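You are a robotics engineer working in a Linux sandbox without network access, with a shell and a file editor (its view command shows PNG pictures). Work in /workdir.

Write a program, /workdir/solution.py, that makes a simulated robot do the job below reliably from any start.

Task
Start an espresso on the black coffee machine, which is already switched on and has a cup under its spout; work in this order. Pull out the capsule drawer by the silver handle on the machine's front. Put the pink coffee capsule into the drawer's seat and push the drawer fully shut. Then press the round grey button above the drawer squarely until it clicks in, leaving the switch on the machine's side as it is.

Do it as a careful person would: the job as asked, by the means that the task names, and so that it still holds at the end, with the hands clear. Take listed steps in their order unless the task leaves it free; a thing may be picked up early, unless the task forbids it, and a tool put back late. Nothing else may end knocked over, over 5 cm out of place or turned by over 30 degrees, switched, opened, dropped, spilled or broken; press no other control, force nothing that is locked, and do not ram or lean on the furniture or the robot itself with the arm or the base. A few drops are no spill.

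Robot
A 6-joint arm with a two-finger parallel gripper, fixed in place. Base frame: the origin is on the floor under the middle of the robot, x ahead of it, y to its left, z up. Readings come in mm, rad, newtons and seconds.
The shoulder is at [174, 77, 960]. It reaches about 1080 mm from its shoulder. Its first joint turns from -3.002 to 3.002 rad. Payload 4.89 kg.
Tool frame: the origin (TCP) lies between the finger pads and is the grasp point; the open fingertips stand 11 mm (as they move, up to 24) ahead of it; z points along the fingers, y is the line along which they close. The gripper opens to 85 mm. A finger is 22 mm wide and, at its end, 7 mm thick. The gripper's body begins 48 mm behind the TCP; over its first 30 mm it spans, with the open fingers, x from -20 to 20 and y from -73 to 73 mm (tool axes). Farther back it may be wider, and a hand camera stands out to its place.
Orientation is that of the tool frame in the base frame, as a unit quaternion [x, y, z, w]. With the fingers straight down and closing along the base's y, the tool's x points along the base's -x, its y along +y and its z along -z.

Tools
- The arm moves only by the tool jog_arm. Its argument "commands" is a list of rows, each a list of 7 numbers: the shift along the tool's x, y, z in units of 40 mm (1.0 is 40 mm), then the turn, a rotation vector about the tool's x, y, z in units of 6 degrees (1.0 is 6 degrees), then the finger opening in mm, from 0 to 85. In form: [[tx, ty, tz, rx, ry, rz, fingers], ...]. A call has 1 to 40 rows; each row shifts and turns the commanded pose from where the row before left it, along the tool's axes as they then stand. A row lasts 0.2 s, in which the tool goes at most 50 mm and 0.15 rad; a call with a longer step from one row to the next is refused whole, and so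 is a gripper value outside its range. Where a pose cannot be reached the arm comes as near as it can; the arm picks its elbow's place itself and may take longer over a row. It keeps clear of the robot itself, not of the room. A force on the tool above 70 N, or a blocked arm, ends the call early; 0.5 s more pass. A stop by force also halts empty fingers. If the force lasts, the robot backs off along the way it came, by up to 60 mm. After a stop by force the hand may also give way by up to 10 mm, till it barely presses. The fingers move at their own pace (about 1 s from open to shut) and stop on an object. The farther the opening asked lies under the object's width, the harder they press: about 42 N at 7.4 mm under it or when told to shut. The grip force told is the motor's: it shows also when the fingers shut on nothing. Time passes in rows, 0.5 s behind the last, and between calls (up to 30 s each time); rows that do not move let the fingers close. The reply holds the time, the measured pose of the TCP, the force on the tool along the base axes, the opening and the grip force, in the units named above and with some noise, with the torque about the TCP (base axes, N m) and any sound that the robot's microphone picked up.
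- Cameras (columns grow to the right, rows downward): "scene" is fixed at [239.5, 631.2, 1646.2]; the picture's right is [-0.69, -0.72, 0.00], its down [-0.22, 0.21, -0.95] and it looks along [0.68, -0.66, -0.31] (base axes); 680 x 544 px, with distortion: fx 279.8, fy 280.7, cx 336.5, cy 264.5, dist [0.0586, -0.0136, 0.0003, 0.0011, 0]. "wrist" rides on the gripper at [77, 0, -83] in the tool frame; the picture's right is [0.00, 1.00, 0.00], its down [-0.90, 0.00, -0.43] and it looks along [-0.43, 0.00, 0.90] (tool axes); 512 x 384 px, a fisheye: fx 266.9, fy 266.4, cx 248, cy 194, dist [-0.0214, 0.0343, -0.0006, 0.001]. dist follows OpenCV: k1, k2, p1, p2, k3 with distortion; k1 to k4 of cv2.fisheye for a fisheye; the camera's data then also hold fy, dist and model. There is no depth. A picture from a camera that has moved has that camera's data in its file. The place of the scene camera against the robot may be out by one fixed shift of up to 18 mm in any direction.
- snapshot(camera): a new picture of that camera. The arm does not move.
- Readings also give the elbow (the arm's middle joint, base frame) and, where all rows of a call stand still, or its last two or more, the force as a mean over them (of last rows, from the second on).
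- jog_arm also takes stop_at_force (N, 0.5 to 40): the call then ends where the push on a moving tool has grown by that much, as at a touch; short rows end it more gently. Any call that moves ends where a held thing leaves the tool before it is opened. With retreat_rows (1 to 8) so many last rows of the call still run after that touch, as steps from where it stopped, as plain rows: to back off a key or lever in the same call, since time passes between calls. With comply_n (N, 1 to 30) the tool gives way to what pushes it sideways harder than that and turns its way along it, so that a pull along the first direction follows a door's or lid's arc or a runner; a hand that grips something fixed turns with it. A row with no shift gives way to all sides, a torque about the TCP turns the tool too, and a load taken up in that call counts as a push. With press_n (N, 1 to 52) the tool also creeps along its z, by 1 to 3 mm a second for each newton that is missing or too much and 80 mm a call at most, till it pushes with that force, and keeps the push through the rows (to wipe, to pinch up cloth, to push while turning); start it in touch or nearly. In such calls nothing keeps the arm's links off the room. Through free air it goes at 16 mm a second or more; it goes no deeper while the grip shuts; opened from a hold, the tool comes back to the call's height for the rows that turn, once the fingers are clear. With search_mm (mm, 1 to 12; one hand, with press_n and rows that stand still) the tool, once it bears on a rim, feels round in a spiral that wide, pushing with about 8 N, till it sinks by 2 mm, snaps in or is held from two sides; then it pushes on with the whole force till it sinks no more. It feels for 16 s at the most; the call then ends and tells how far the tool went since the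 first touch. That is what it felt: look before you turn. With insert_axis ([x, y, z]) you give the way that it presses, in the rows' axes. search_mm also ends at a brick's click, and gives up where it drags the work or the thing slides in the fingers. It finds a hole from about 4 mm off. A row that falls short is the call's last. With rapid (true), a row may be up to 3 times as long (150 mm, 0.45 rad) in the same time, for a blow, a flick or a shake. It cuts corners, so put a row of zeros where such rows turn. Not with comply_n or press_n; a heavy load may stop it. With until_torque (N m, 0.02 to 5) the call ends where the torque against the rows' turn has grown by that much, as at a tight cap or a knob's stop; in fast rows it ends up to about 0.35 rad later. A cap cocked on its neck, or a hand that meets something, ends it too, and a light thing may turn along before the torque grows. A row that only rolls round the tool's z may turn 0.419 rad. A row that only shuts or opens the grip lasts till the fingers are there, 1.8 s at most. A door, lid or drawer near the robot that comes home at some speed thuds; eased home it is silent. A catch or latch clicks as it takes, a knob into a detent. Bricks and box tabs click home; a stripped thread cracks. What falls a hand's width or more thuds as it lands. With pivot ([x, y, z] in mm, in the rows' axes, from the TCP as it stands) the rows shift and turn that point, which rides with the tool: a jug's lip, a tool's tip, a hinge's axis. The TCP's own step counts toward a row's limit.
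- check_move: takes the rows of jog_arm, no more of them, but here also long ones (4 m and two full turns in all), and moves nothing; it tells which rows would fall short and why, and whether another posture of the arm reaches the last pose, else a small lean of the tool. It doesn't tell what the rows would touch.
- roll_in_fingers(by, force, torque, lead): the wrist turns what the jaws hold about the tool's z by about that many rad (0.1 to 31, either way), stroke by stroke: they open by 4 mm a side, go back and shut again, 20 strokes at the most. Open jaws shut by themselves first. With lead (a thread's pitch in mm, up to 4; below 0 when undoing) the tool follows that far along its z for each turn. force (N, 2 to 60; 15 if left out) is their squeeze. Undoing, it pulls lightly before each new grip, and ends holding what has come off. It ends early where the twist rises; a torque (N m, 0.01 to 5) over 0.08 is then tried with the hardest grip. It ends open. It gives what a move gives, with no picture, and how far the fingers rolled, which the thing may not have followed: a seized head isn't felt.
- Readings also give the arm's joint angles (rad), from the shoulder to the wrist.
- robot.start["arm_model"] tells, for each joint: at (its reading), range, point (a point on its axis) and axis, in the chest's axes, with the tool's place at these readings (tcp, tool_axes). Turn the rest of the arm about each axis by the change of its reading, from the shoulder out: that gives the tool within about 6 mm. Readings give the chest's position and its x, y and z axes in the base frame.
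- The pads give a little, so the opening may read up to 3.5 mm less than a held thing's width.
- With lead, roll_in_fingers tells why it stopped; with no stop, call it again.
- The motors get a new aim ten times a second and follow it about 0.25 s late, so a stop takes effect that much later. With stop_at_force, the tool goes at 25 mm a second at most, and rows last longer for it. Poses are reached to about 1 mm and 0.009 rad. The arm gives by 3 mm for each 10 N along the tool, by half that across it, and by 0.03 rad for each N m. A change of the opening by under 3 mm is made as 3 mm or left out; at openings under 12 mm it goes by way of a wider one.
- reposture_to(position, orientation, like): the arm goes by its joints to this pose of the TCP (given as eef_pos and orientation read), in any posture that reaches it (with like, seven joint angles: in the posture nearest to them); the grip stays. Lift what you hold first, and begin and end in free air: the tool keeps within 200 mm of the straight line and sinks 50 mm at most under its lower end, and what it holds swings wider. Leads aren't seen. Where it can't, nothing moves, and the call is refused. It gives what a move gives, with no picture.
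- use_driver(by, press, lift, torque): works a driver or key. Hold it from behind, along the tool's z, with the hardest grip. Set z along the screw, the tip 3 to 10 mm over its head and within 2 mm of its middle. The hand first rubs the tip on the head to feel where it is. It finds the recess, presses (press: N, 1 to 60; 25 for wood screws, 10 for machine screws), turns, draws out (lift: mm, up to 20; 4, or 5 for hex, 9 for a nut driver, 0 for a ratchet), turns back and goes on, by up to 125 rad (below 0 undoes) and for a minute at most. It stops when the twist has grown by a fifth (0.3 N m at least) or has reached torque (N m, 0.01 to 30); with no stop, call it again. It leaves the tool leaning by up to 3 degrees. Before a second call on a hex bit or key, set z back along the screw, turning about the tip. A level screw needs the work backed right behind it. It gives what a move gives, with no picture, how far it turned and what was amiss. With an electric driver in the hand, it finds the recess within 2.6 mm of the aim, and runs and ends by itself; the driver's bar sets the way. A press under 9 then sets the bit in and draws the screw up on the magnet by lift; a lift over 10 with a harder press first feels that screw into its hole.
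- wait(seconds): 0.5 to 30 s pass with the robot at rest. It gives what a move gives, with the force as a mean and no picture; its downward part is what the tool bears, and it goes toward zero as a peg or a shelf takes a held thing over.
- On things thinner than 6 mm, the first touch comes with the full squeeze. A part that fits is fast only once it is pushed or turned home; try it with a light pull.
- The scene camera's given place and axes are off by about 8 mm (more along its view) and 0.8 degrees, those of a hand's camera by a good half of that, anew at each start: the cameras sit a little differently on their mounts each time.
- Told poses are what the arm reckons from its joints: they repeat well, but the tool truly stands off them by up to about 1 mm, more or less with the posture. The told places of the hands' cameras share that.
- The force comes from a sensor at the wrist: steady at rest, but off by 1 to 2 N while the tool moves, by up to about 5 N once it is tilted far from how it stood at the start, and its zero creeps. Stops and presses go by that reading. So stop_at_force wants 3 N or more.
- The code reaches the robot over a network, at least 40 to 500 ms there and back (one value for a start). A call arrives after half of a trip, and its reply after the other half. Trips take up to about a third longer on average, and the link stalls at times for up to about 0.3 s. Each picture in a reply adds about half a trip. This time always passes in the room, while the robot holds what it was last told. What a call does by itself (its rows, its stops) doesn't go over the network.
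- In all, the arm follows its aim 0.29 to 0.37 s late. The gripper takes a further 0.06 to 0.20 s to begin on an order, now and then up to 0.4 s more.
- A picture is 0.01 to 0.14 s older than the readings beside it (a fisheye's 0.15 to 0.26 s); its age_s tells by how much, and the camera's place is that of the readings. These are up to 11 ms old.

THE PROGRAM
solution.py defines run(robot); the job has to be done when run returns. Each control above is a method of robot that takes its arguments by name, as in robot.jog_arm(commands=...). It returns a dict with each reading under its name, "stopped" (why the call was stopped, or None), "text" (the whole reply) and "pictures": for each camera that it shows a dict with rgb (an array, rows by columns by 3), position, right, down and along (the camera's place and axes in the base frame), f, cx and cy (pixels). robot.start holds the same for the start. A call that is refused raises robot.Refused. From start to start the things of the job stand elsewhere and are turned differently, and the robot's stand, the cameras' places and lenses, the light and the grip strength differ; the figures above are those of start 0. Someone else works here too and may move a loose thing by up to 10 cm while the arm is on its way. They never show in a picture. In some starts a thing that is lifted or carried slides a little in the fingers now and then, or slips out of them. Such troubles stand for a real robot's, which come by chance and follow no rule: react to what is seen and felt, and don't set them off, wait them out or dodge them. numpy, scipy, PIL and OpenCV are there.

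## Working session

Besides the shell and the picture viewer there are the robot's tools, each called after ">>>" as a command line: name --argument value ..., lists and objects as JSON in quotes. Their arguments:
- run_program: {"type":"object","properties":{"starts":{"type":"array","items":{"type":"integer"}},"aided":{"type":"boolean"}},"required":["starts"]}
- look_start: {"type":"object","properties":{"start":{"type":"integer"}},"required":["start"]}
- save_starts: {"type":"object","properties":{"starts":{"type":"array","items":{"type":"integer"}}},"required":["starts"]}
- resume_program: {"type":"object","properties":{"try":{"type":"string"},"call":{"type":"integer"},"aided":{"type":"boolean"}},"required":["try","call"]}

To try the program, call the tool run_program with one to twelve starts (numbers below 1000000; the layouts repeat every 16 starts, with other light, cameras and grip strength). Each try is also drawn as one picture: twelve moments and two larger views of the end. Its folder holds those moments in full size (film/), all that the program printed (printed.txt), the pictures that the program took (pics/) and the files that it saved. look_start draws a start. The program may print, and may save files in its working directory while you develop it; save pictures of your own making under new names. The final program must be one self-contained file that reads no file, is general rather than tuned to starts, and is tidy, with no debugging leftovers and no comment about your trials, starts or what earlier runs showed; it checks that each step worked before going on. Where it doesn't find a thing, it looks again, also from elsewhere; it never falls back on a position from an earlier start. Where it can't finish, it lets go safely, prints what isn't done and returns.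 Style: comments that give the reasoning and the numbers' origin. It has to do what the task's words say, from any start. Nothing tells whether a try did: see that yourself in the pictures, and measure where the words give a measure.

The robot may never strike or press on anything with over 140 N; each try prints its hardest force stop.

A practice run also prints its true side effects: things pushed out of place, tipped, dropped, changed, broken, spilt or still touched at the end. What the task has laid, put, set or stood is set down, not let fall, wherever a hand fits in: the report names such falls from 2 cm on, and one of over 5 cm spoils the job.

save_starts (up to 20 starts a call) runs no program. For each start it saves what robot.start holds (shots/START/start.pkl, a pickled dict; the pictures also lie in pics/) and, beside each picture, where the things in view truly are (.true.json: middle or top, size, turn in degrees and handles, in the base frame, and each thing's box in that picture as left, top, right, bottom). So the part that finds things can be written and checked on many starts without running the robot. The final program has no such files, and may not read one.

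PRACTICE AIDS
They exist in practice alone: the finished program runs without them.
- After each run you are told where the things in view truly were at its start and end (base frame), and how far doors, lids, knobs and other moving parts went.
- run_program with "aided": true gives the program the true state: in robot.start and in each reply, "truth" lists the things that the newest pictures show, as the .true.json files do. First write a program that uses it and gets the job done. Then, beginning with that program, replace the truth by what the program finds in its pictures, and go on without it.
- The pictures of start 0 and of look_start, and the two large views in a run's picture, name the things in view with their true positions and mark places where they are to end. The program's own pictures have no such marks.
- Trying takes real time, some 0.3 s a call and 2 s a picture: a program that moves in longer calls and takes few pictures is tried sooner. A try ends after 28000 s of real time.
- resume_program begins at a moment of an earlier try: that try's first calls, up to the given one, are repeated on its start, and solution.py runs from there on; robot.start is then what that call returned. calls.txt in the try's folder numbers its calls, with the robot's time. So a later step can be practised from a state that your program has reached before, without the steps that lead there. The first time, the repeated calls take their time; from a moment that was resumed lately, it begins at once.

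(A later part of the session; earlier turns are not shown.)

View /workdir/pics/m.png

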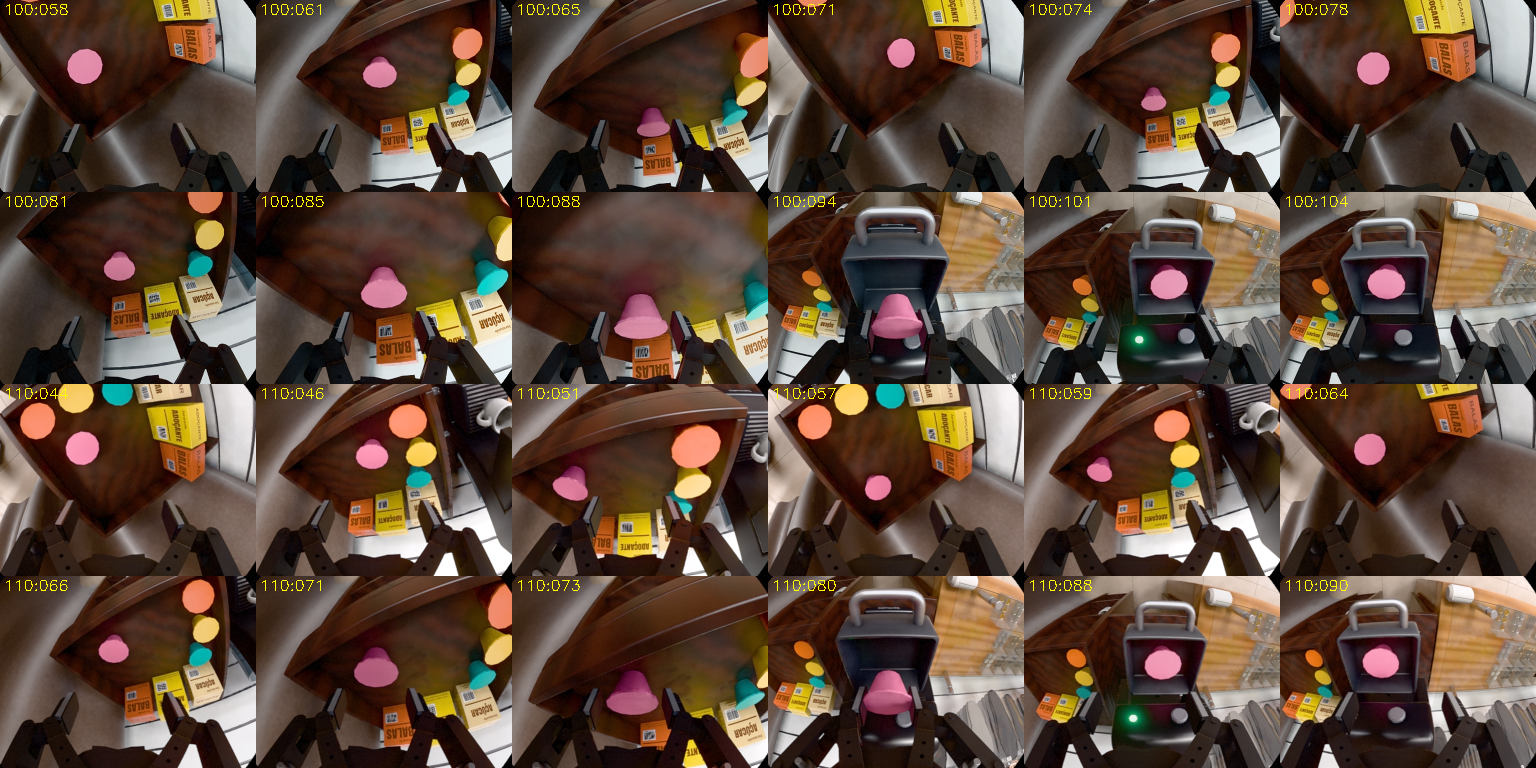

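>>> run_program --starts '[2120,3121,4122,5123,6124,7125,8126,9127,10128,11129,12130,13131]' --aided false

```text
start 2120: the program ran to its end; ended at 146 s after 69 calls; force stops 0; side effects: none; picture: runs/022_start2120/film.png
truly, at the start (base frame, mm): capsule drawer middle [847.0, -75.0, 1118.0], slid to 0.0 (shut 0.0, open 110.0); capsule seat top [854.0, -75.0, 1105.0], turned -90.0 degrees; brew button middle [787.0, -55.0, 1185.0], slid to -0.0 (shut 0.0, open 4.0)
truly, at the end (base frame, mm): capsule drawer middle [847.0, -75.0, 1118.0], slid to 0.0 (shut 0.0, open 110.0); coffee capsule middle [854.0, -75.0, 1120.0], turned 172.0 degrees; capsule seat top [854.0, -75.0, 1105.0], turned -90.0 degrees; brew button middle [787.0, -55.0, 1185.0], slid to -0.0 (shut 0.0, open 4.0); espresso cup middle [845.0, -86.0, 1008.0], turned -90.0 degrees; coffee capsule middle [797.0, -250.0, 1040.0], turned -90.0 degrees; coffee capsule middle [857.0, -250.0, 1040.0], turned -90.0 degrees; coffee machine switch middle [940.0, 8.0, 1070.0], turned to 70.0 degrees (shut 0.0, open 70.0); coffee capsule middle [915.0, -270.0, 1040.0], turned -90.0 degrees; sugar box middle [985.0, -280.0, 1067.0], turned -100.0 degrees; pack of insoles middle [995.0, 199.0, 1209.0], turned -88.0 degrees
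truly, parts that move: capsule drawer slides from 0 (shut) to 110 (open) mm: 0 at the start, 0 to 110 on the way, 0 at the end; brew button slides from 0 (shut) to 4 (open) mm: -0 at the start, -0 to 4 on the way, -0 at the end; coffee machine switch turns from 0 (shut) to 70 (open) degrees: 70 at the start, 70 to 70 on the way, 70 at the end
Done: the capsule is in, the drawer is shut and the button has clicked.

start 3121: the program ran to its end; ended at 147 s after 71 calls; force stops 0; side effects: none; picture: runs/022_start3121/film.png
truly, at the start (base frame, mm): capsule drawer middle [847.0, -125.0, 1118.0], slid to 0.0 (shut 0.0, open 110.0); coffee capsule middle [809.0, -403.0, 1040.0], turned -163.0 degrees; capsule seat top [854.0, -125.0, 1105.0], turned -90.0 degrees; brew button middle [787.0, -105.0, 1185.0], slid to -0.0 (shut 0.0, open 4.0); fitting room curtain middle [411.0, -636.0, 1135.0], its own corners [[1169.0, -622.0, 22.0], [-354.0, -707.0, 23.0], [-290.0, -635.0, 2250.0], [1115.0, -635.0, 2250.0]], 3% lying open
truly, at the end (base frame, mm): capsule drawer middle [847.0, -125.0, 1118.0], slid to 0.0 (shut 0.0, open 110.0); coffee capsule middle [854.0, -126.0, 1120.0], turned -134.0 degrees; brew button middle [787.0, -105.0, 1185.0], slid to -0.0 (shut 0.0, open 4.0); espresso cup middle [845.0, -136.0, 1008.0], turned -90.0 degrees; coffee capsule middle [796.0, -300.0, 1040.0], turned -90.0 degrees; coffee capsule middle [856.0, -300.0, 1040.0], turned -90.0 degrees; coffee machine switch middle [940.0, -42.0, 1070.0], turned to 70.0 degrees (shut 0.0, open 70.0); roll of interfacing tape middle [674.0, 80.0, 867.0], turned -90.0 degrees; coffee capsule middle [914.0, -320.0, 1040.0], turned -90.0 degrees; sugar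 box middle [984.0, -330.0, 1067.0], turned -100.0 degrees; pack of insoles middle [995.0, 149.0, 1209.0], turned -88.0 degrees
truly, parts that move: capsule drawer slides from 0 (shut) to 110 (open) mm: 0 at the start, 0 to 110 on the way, 0 at the end; brew button slides from 0 (shut) to 4 (open) mm: -0 at the start, -0 to 4 on the way, -0 at the end; coffee machine switch turns from 0 (shut) to 70 (open) degrees: 70 at the start, 70 to 70 on the way, 70 at the end
Done: the capsule is in, the drawer is shut and the button has clicked.

start 4122: the program ran to its end; ended at 137 s after 71 calls; force stops 0; side effects: none; picture: runs/022_start4122/film.png
truly, at the start (base frame, mm): capsule drawer middle [797.0, -75.0, 1118.0], slid to 0.0 (shut 0.0, open 110.0); coffee capsule middle [780.0, -352.0, 1040.0], turned 41.0 degrees
truly, at the end (base frame, mm): capsule drawer middle [797.0, -75.0, 1118.0], slid to 0.0 (shut 0.0, open 110.0); coffee capsule middle [805.0, -75.0, 1120.0], turned 72.0 degrees; brew button middle [737.0, -55.0, 1185.0], slid to -0.0 (shut 0.0, open 4.0); espresso cup middle [795.0, -86.0, 1008.0], turned -90.0 degrees; coffee capsule middle [759.0, -250.0, 1040.0], turned -90.0 degrees; coffee machine switch middle [890.0, 8.0, 1070.0], turned to 70.0 degrees (shut 0.0, open 70.0); coffee capsule middle [819.0, -250.0, 1040.0], turned -90.0 degrees; coffee capsule middle [877.0, -270.0, 1040.0], turned -90.0 degrees; pack of insoles middle [945.0, 199.0, 1209.0], turned -88.0 degrees; sugar box middle [947.0, -280.0, 1067.0], turned -100.0 degrees
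truly, parts that move: capsule drawer slides from 0 (shut) to 110 (open) mm: 0 at the start, 0 to 110 on the way, 0 at the end; brew button slides from 0 (shut) to 4 (open) mm: -0 at the start, -0 to 4 on the way, -0 at the end; coffee machine switch turns from 0 (shut) to 70 (open) degrees: 70 at the start, 70 to 70 on the way, 70 at the end
Done: the capsule is in, the drawer is shut and the button has clicked.

start 5123: the program ran to its end; ended at 136 s after 70 calls; force stops 0; side effects: none; picture: runs/022_start5123/film.png
truly, at the start (base frame, mm): capsule drawer middle [797.0, -75.0, 1118.0], slid to 0.0 (shut 0.0, open 110.0); coffee capsule middle [770.0, -322.0, 1040.0], turned 18.0 degrees; capsule seat top [804.0, -75.0, 1105.0], turned -90.0 degrees; brew button middle [737.0, -55.0, 1185.0], slid to -0.0 (shut 0.0, open 4.0)
truly, at the end (base frame, mm): capsule drawer middle [797.0, -75.0, 1118.0], slid to 0.0 (shut 0.0, open 110.0); coffee capsule middle [806.0, -75.0, 1120.0], turned 48.0 degrees; brew button middle [737.0, -55.0, 1185.0], slid to -0.0 (shut 0.0, open 4.0); espresso cup middle [795.0, -86.0, 1008.0], turned -90.0 degrees; coffee capsule middle [758.0, -250.0, 1040.0], turned -90.0 degrees; coffee machine switch middle [890.0, 8.0, 1070.0], turned to 70.0 degrees (shut 0.0, open 70.0); coffee capsule middle [818.0, -250.0, 1040.0], turned -90.0 degrees; coffee capsule middle [876.0, -270.0, 1040.0], turned -90.0 degrees; pack of insoles middle [945.0, 199.0, 1209.0], turned -88.0 degrees; sugar box middle [946.0, -280.0, 1067.0], turned -100.0 degrees
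truly, parts that move: capsule drawer slides from 0 (shut) to 110 (open) mm: 0 at the start, 0 to 110 on the way, 0 at the end; brew button slides from 0 (shut) to 4 (open) mm: -0 at the start, -0 to 4 on the way, -0 at the end; coffee machine switch turns from 0 (shut) to 70 (open) degrees: 70 at the start, 70 to 70 on the way, 70 at the end
Done: the capsule is in, the drawer is shut and the button has clicked.

start 6124: the program ran to its end; ended at 136 s after 70 calls; force stops 0; side effects: none; picture: runs/022_start6124/film.png
truly, at the start (base frame, mm): capsule drawer middle [797.0, -75.0, 1118.0], slid to 0.0 (shut 0.0, open 110.0); coffee capsule middle [772.0, -422.0, 1040.0], turned 88.0 degrees; capsule seat top [804.0, -75.0, 1105.0], turned -90.0 degrees; brew button middle [737.0, -55.0, 1185.0], slid to -0.0 (shut 0.0, open 4.0)
truly, at the end (base frame, mm): capsule drawer middle [797.0, -75.0, 1118.0], slid to 0.0 (shut 0.0, open 110.0); coffee capsule middle [804.0, -76.0, 1120.0], turned 118.0 degrees; brew button middle [737.0, -55.0, 1185.0], slid to -0.0 (shut 0.0, open 4.0); espresso cup middle [795.0, -86.0, 1008.0], turned -90.0 degrees; coffee capsule middle [762.0, -250.0, 1040.0], turned -90.0 degrees; coffee machine switch middle [890.0, 8.0, 1070.0], turned to 70.0 degrees (shut 0.0, open 70.0); coffee capsule middle [822.0, -250.0, 1040.0], turned -90.0 degrees; roll of interfacing tape middle [624.0, 130.0, 867.0], turned -90.0 degrees; coffee capsule middle [880.0, -270.0, 1040.0], turned -90.0 degrees; pack of insoles middle [945.0, 199.0, 1209.0], turned -88.0 degrees
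truly, parts that move: capsule drawer slides from 0 (shut) to 110 (open) mm: 0 at the start, 0 to 110 on the way, 0 at the end; brew button slides from 0 (shut) to 4 (open) mm: -0 at the start, -0 to 4 on the way, -0 at the end; coffee machine switch turns from 0 (shut) to 70 (open) degrees: 70 at the start, 70 to 70 on the way, 70 at the end
Done: the capsule is in, the drawer is shut and the button has clicked.

start 7125: the program ran to its end; ended at 157 s after 69 calls; force stops 0; side effects: none; picture: runs/022_start7125/film.png
truly, at the start (base frame, mm): capsule drawer middle [747.0, -75.0, 1118.0], slid to 0.0 (shut 0.0, open 110.0); coffee capsule middle [727.0, -420.0, 1040.0], turned -74.0 degrees; brew button middle [687.0, -55.0, 1185.0], slid to -0.0 (shut 0.0, open 4.0)
truly, at the end (base frame, mm): capsule drawer middle [747.0, -75.0, 1118.0], slid to 0.0 (shut 0.0, open 110.0); coffee capsule middle [756.0, -75.0, 1120.0], turned -43.0 degrees; capsule seat top [754.0, -75.0, 1105.0], turned -90.0 degrees; brew button middle [687.0, -55.0, 1185.0], slid to -0.0 (shut 0.0, open 4.0); espresso cup middle [745.0, -86.0, 1008.0], turned -90.0 degrees; coffee capsule middle [704.0, -250.0, 1040.0], turned -90.0 degrees; coffee machine switch middle [840.0, 8.0, 1070.0], turned to 70.0 degrees (shut 0.0, open 70.0); coffee capsule middle [764.0, -250.0, 1040.0], turned -90.0 degrees; roll of interfacing tape middle [574.0, 130.0, 867.0], turned -90.0 degrees; coffee capsule middle [822.0, -270.0, 1040.0], turned -90.0 degrees; pack of insoles middle [895.0, 199.0, 1209.0], turned -88.0 degrees; sugar box middle [892.0, -280.0, 1067.0], turned -100.0 degrees
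truly, parts that move: capsule drawer slides from 0 (shut) to 110 (open) mm: 0 at the start, 0 to 110 on the way, 0 at the end; brew button slides from 0 (shut) to 4 (open) mm: -0 at the start, -0 to 4 on the way, -0 at the end; coffee machine switch turns from 0 (shut) to 70 (open) degrees: 70 at the start, 70 to 70 on the way, 70 at the end
Done: the capsule is in, the drawer is shut and the button has clicked.

start 8126: the program ran to its end; ended at 165 s after 86 calls; force stops 0; side effects: none; picture: runs/022_start8126/film.png
truly, at the start (base frame, mm): capsule drawer middle [797.0, -125.0, 1118.0], slid to 0.0 (shut 0.0, open 110.0); coffee capsule middle [762.0, -369.0, 1040.0], turned 178.0 degrees; capsule seat top [804.0, -125.0, 1105.0], turned -90.0 degrees; brew button middle [737.0, -105.0, 1185.0], slid to -0.0 (shut 0.0, open 4.0)
truly, at the end (base frame, mm): capsule drawer middle [797.0, -125.0, 1118.0], slid to 0.0 (shut 0.0, open 110.0); coffee capsule middle [803.0, -125.0, 1120.0], turned -165.0 degrees; brew button middle [737.0, -105.0, 1185.0], slid to -0.0 (shut 0.0, open 4.0); espresso cup middle [795.0, -136.0, 1008.0], turned -90.0 degrees; coffee capsule middle [732.0, -300.0, 1040.0], turned -90.0 degrees; coffee capsule middle [792.0, -300.0, 1040.0], turned -90.0 degrees; coffee machine switch middle [890.0, -42.0, 1070.0], turned to 70.0 degrees (shut 0.0, open 70.0); coffee capsule middle [850.0, -320.0, 1040.0], turned -90.0 degrees; roll of interfacing tape middle [624.0, 80.0, 867.0], turned -90.0 degrees; sugar box middle [920.0, -330.0, 1067.0], turned -100.0 degrees; pack of insoles middle [945.0, 149.0, 1209.0], turned -88.0 degrees
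truly, parts that move: capsule drawer slides from 0 (shut) to 110 (open) mm: 0 at the start, 0 to 110 on the way, 0 at the end; brew button slides from 0 (shut) to 4 (open) mm: -0 at the start, -0 to 4 on the way, -0 at the end; coffee machine switch turns from 0 (shut) to 70 (open) degrees: 70 at the start, 70 to 70 on the way, 70 at the end
Done: the capsule is in, the drawer is shut and the button has clicked.

start 9127: the program ran to its end; ended at 138 s after 77 calls; force stops 0; side effects: none; picture: runs/022_start9127/film.png
truly, at the start (base frame, mm): capsule drawer middle [652.0, 546.0, 1118.0], slid to 0.0 (shut 0.0, open 110.0); coffee capsule middle [793.0, 345.0, 1040.0], turned 111.0 degrees; capsule seat top [657.0, 551.0, 1105.0], turned -45.0 degrees; brew button middle [595.0, 518.0, 1185.0], slid to -0.0 (shut 0.0, open 4.0)
truly, at the end (base frame, mm): capsule drawer middle [652.0, 546.0, 1118.0], slid to 0.0 (shut 0.0, open 110.0); coffee capsule middle [657.0, 552.0, 1120.0], turned 126.0 degrees; brew button middle [595.0, 518.0, 1185.0], slid to -0.0 (shut 0.0, open 4.0); espresso cup middle [658.0, 537.0, 1008.0], turned -45.0 degrees; coffee capsule middle [723.0, 370.0, 1040.0], turned -45.0 degrees; coffee capsule middle [766.0, 413.0, 1040.0], turned -45.0 degrees; coffee machine switch middle [659.0, 671.0, 1070.0], turned to 70.0 degrees (shut 0.0, open 70.0); coffee capsule middle [821.0, 439.0, 1040.0], turned -45.0 degrees; sugar box middle [877.0, 482.0, 1067.0], turned -55.0 degrees; pack of insoles middle [563.0, 845.0, 1209.0], turned -43.0 degrees
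truly, parts that move: capsule drawer slides from 0 (shut) to 110 (open) mm: 0 at the start, 0 to 110 on the way, 0 at the end; brew button slides from 0 (shut) to 4 (open) mm: -0 at the start, -0 to 4 on the way, -0 at the end; coffee machine switch turns from 0 (shut) to 70 (open) degrees: 70 at the start, 70 to 70 on the way, 70 at the end
Done: the capsule is in, the drawer is shut and the button has clicked.

start 10128: the program ran to its end; ended at 134 s after 69 calls; force stops 0; side effects: none; picture: runs/022_start10128/film.png
truly, at the start (base frame, mm): capsule drawer middle [847.0, -175.0, 1118.0], slid to 0.0 (shut 0.0, open 110.0); coffee capsule middle [817.0, -456.0, 1040.0], turned -157.0 degrees; capsule seat top [854.0, -175.0, 1105.0], turned -90.0 degrees; brew button middle [787.0, -155.0, 1185.0], slid to -0.0 (shut 0.0, open 4.0)
truly, at the end (base frame, mm): capsule drawer middle [847.0, -175.0, 1118.0], slid to 0.0 (shut 0.0, open 110.0); coffee capsule middle [854.0, -175.0, 1120.0], turned -128.0 degrees; brew button middle [787.0, -155.0, 1185.0], slid to -0.0 (shut 0.0, open 4.0); espresso cup middle [845.0, -186.0, 1008.0], turned -90.0 degrees; coffee capsule middle [806.0, -350.0, 1040.0], turned -90.0 degrees; coffee machine switch middle [940.0, -92.0, 1070.0], turned to 70.0 degrees (shut 0.0, open 70.0); coffee capsule middle [866.0, -350.0, 1040.0], turned -90.0 degrees; roll of interfacing tape middle [674.0, 30.0, 867.0], turned -90.0 degrees; coffee capsule middle [924.0, -370.0, 1040.0], turned -90.0 degrees; pack of insoles middle [995.0, 99.0, 1209.0], turned -88.0 degrees; sugar box middle [994.0, -380.0, 1067.0], turned -100.0 degrees
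truly, parts that move: capsule drawer slides from 0 (shut) to 110 (open) mm: 0 at the start, 0 to 110 on the way, 0 at the end; brew button slides from 0 (shut) to 4 (open) mm: -0 at the start, -0 to 4 on the way, -0 at the end; coffee machine switch turns from 0 (shut) to 70 (open) degrees: 70 at the start, 70 to 70 on the way, 70 at the end
Done: the capsule is in, the drawer is shut and the button has clicked.

start 11129: the program ran to its end; ended at 136 s after 70 calls; force stops 0; side effects: none; picture: runs/022_start11129/film.png
truly, at the start (base frame, mm): capsule drawer middle [797.0, -125.0, 1118.0], slid to 0.0 (shut 0.0, open 110.0); coffee capsule middle [756.0, -485.0, 1040.0], turned 3.0 degrees; brew button middle [737.0, -105.0, 1185.0], slid to -0.0 (shut 0.0, open 4.0)
truly, at the end (base frame, mm): capsule drawer middle [797.0, -125.0, 1118.0], slid to 0.0 (shut 0.0, open 110.0); coffee capsule middle [803.0, -127.0, 1120.0], turned 38.0 degrees; brew button middle [737.0, -105.0, 1185.0], slid to -0.0 (shut 0.0, open 4.0); espresso cup middle [795.0, -136.0, 1008.0], turned -90.0 degrees; coffee capsule middle [747.0, -300.0, 1040.0], turned -90.0 degrees; coffee capsule middle [807.0, -300.0, 1040.0], turned -90.0 degrees; coffee machine switch middle [890.0, -42.0, 1070.0], turned to 70.0 degrees (shut 0.0, open 70.0); coffee capsule middle [865.0, -320.0, 1040.0], turned -90.0 degrees; sugar box middle [935.0, -330.0, 1067.0], turned -100.0 degrees; pack of insoles middle [945.0, 149.0, 1209.0], turned -88.0 degrees
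truly, parts that move: capsule drawer slides from 0 (shut) to 110 (open) mm: 0 at the start, 0 to 110 on the way, 0 at the end; brew button slides from 0 (shut) to 4 (open) mm: -0 at the start, -0 to 4 on the way, -0 at the end; coffee machine switch turns from 0 (shut) to 70 (open) degrees: 70 at the start, 70 to 70 on the way, 70 at the end
Done: the capsule is in, the drawer is shut and the button has clicked.

start 12130: the program ran to its end; ended at 156 s after 71 calls; force stops 0; side effects: none; picture: runs/022_start12130/film.png
truly, at the start (base frame, mm): capsule drawer middle [797.0, -125.0, 1118.0], slid to 0.0 (shut 0.0, open 110.0); coffee capsule middle [758.0, -464.0, 1040.0], turned -76.0 degrees; capsule seat top [804.0, -125.0, 1105.0], turned -90.0 degrees; brew button middle [737.0, -105.0, 1185.0], slid to -0.0 (shut 0.0, open 4.0); fitting room curtain middle [361.0, -636.0, 1135.0], its own corners [[1119.0, -622.0, 22.0], [-404.0, -707.0, 23.0], [-340.0, -635.0, 2250.0], [1065.0, -635.0, 2250.0]], 3% lying open
truly, at the end (base frame, mm): capsule drawer middle [797.0, -125.0, 1118.0], slid to 0.0 (shut 0.0, open 110.0); coffee capsule middle [804.0, -124.0, 1120.0], turned -45.0 degrees; capsule seat top [804.0, -125.0, 1105.0], turned -90.0 degrees; brew button middle [737.0, -105.0, 1185.0], slid to -0.0 (shut 0.0, open 4.0); espresso cup middle [795.0, -136.0, 1008.0], turned -90.0 degrees; coffee capsule middle [754.0, -300.0, 1040.0], turned -90.0 degrees; coffee machine switch middle [890.0, -42.0, 1070.0], turned to 70.0 degrees (shut 0.0, open 70.0); coffee capsule middle [814.0, -300.0, 1040.0], turned -90.0 degrees; roll of interfacing tape middle [624.0, 80.0, 867.0], turned -90.0 degrees; coffee capsule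 middle [872.0, -320.0, 1040.0], turned -90.0 degrees; pack of insoles middle [945.0, 149.0, 1209.0], turned -88.0 degrees; sugar box middle [942.0, -330.0, 1067.0], turned -100.0 degrees
truly, parts that move: capsule drawer slides from 0 (shut) to 110 (open) mm: 0 at the start, 0 to 110 on the way, 0 at the end; brew button slides from 0 (shut) to 4 (open) mm: -0 at the start, -0 to 4 on the way, -0 at the end; coffee machine switch turns from 0 (shut) to 70 (open) degrees: 70 at the start, 70 to 70 on the way, 70 at the end
Done: the capsule is in, the drawer is shut and the button has clicked.

start 13131: the program ran to its end; ended at 141 s after 69 calls; force stops 0; side effects: none; picture: runs/022_start13131/film.png
truly, at the start (base frame, mm): capsule drawer middle [847.0, -175.0, 1118.0], slid to 0.0 (shut 0.0, open 110.0); coffee capsule middle [795.0, -520.0, 1040.0], turned 51.0 degrees; brew button middle [787.0, -155.0, 1185.0], slid to -0.0 (shut 0.0, open 4.0)
truly, at the end (base frame, mm): capsule drawer middle [847.0, -175.0, 1118.0], slid to 0.0 (shut 0.0, open 110.0); coffee capsule middle [853.0, -174.0, 1120.0], turned 81.0 degrees; brew button middle [787.0, -155.0, 1185.0], slid to -0.0 (shut 0.0, open 4.0); espresso cup middle [845.0, -186.0, 1008.0], turned -90.0 degrees; coffee capsule middle [782.0, -350.0, 1040.0], turned -90.0 degrees; coffee capsule middle [842.0, -350.0, 1040.0], turned -90.0 degrees; coffee machine switch middle [940.0, -92.0, 1070.0], turned to 70.0 degrees (shut 0.0, open 70.0); coffee capsule middle [900.0, -370.0, 1040.0], turned -90.0 degrees; roll of interfacing tape middle [674.0, 30.0, 867.0], turned -90.0 degrees; sugar box middle [970.0, -380.0, 1067.0], turned -100.0 degrees; pack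 of insoles middle [995.0, 99.0, 1209.0], turned -88.0 degrees
truly, parts that move: capsule drawer slides from 0 (shut) to 110 (open) mm: 0 at the start, 0 to 110 on the way, 0 at the end; brew button slides from 0 (shut) to 4 (open) mm: -0 at the start, -0 to 4 on the way, -0 at the end; coffee machine switch turns from 0 (shut) to 70 (open) degrees: 70 at the start, 70 to 70 on the way, 70 at the end
Done: the capsule is in, the drawer is shut and the button has clicked.
```

```bash
cd /workdir && cmp solution.py dev/sol.py && echo same; grep -nEi 'truth|open\(|pickle|trial|debug|start [0-9]' solution.py; python3 - <<'E'
import glob,cv2,numpy as np
g=lambda x:(255*(cv2.imread(x)/255.)**0.7).astype(np.uint8)
ims=[]
for r in sorted(glob.glob('runs/02[0-2]_start*')):
    f=sorted(glob.glob(f'{r}/pics/*wrist.png'))[-2]
    im=cv2.resize(g(f)[20:300,140:420],(160,160),interpolation=cv2.INTER_AREA); cv2.putText(im,r.split('start')[1],(3,14),0,0.5,(0,255,255),1); ims.append(im)
for f in sorted(glob.glob('runs/022_start8126/pics/*wrist.png'))[-12:-4]:
    im=cv2.resize(g(f)[:,64:448],(160,160),interpolation=cv2.INTER_AREA); cv2.putText(im,'8126:'+f.split('/')[-1][:3],(3,14),0,0.5,(0,255,0),1); ims.append(im)
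cv2.imwrite('pics/m.png',np.vstack([np.hstack(ims[i:i+8]) for i in range(0,40,8)]))
E
```

```text
same
```

View /workdir/pics/m.png

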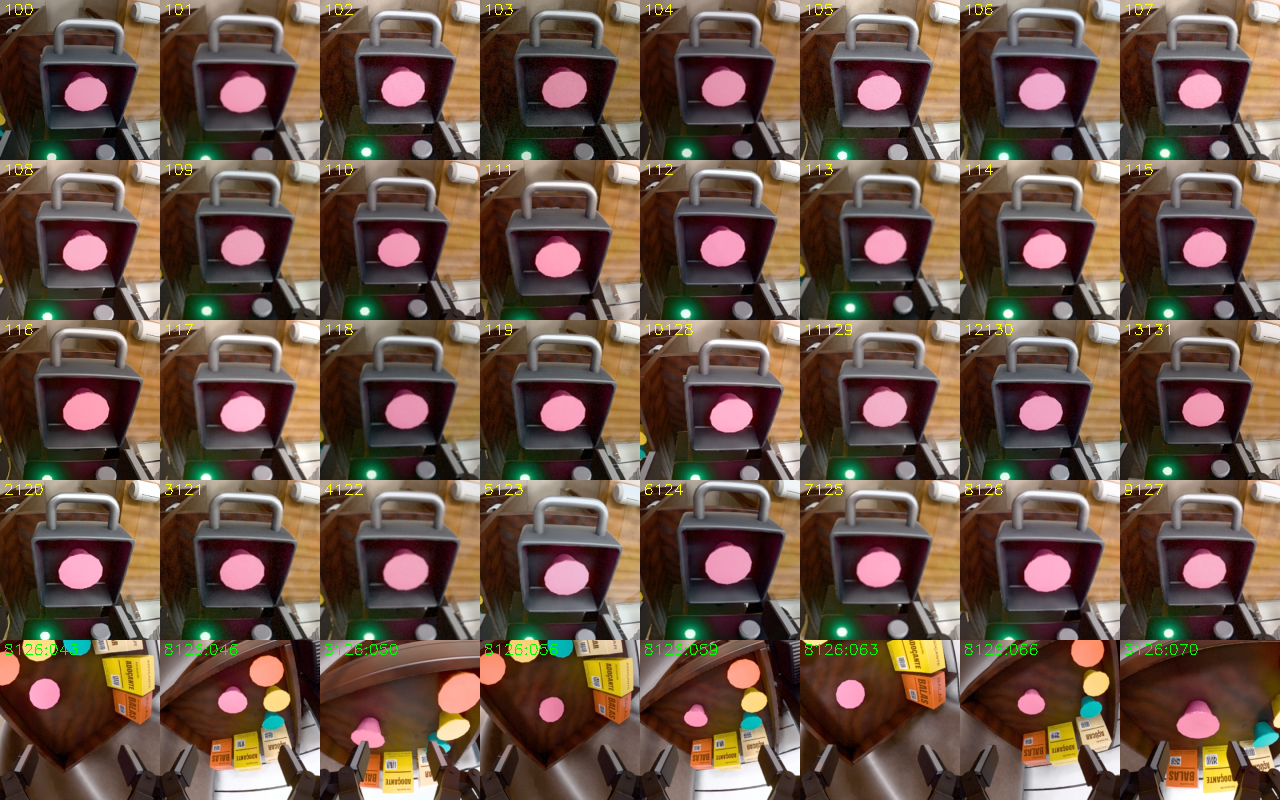

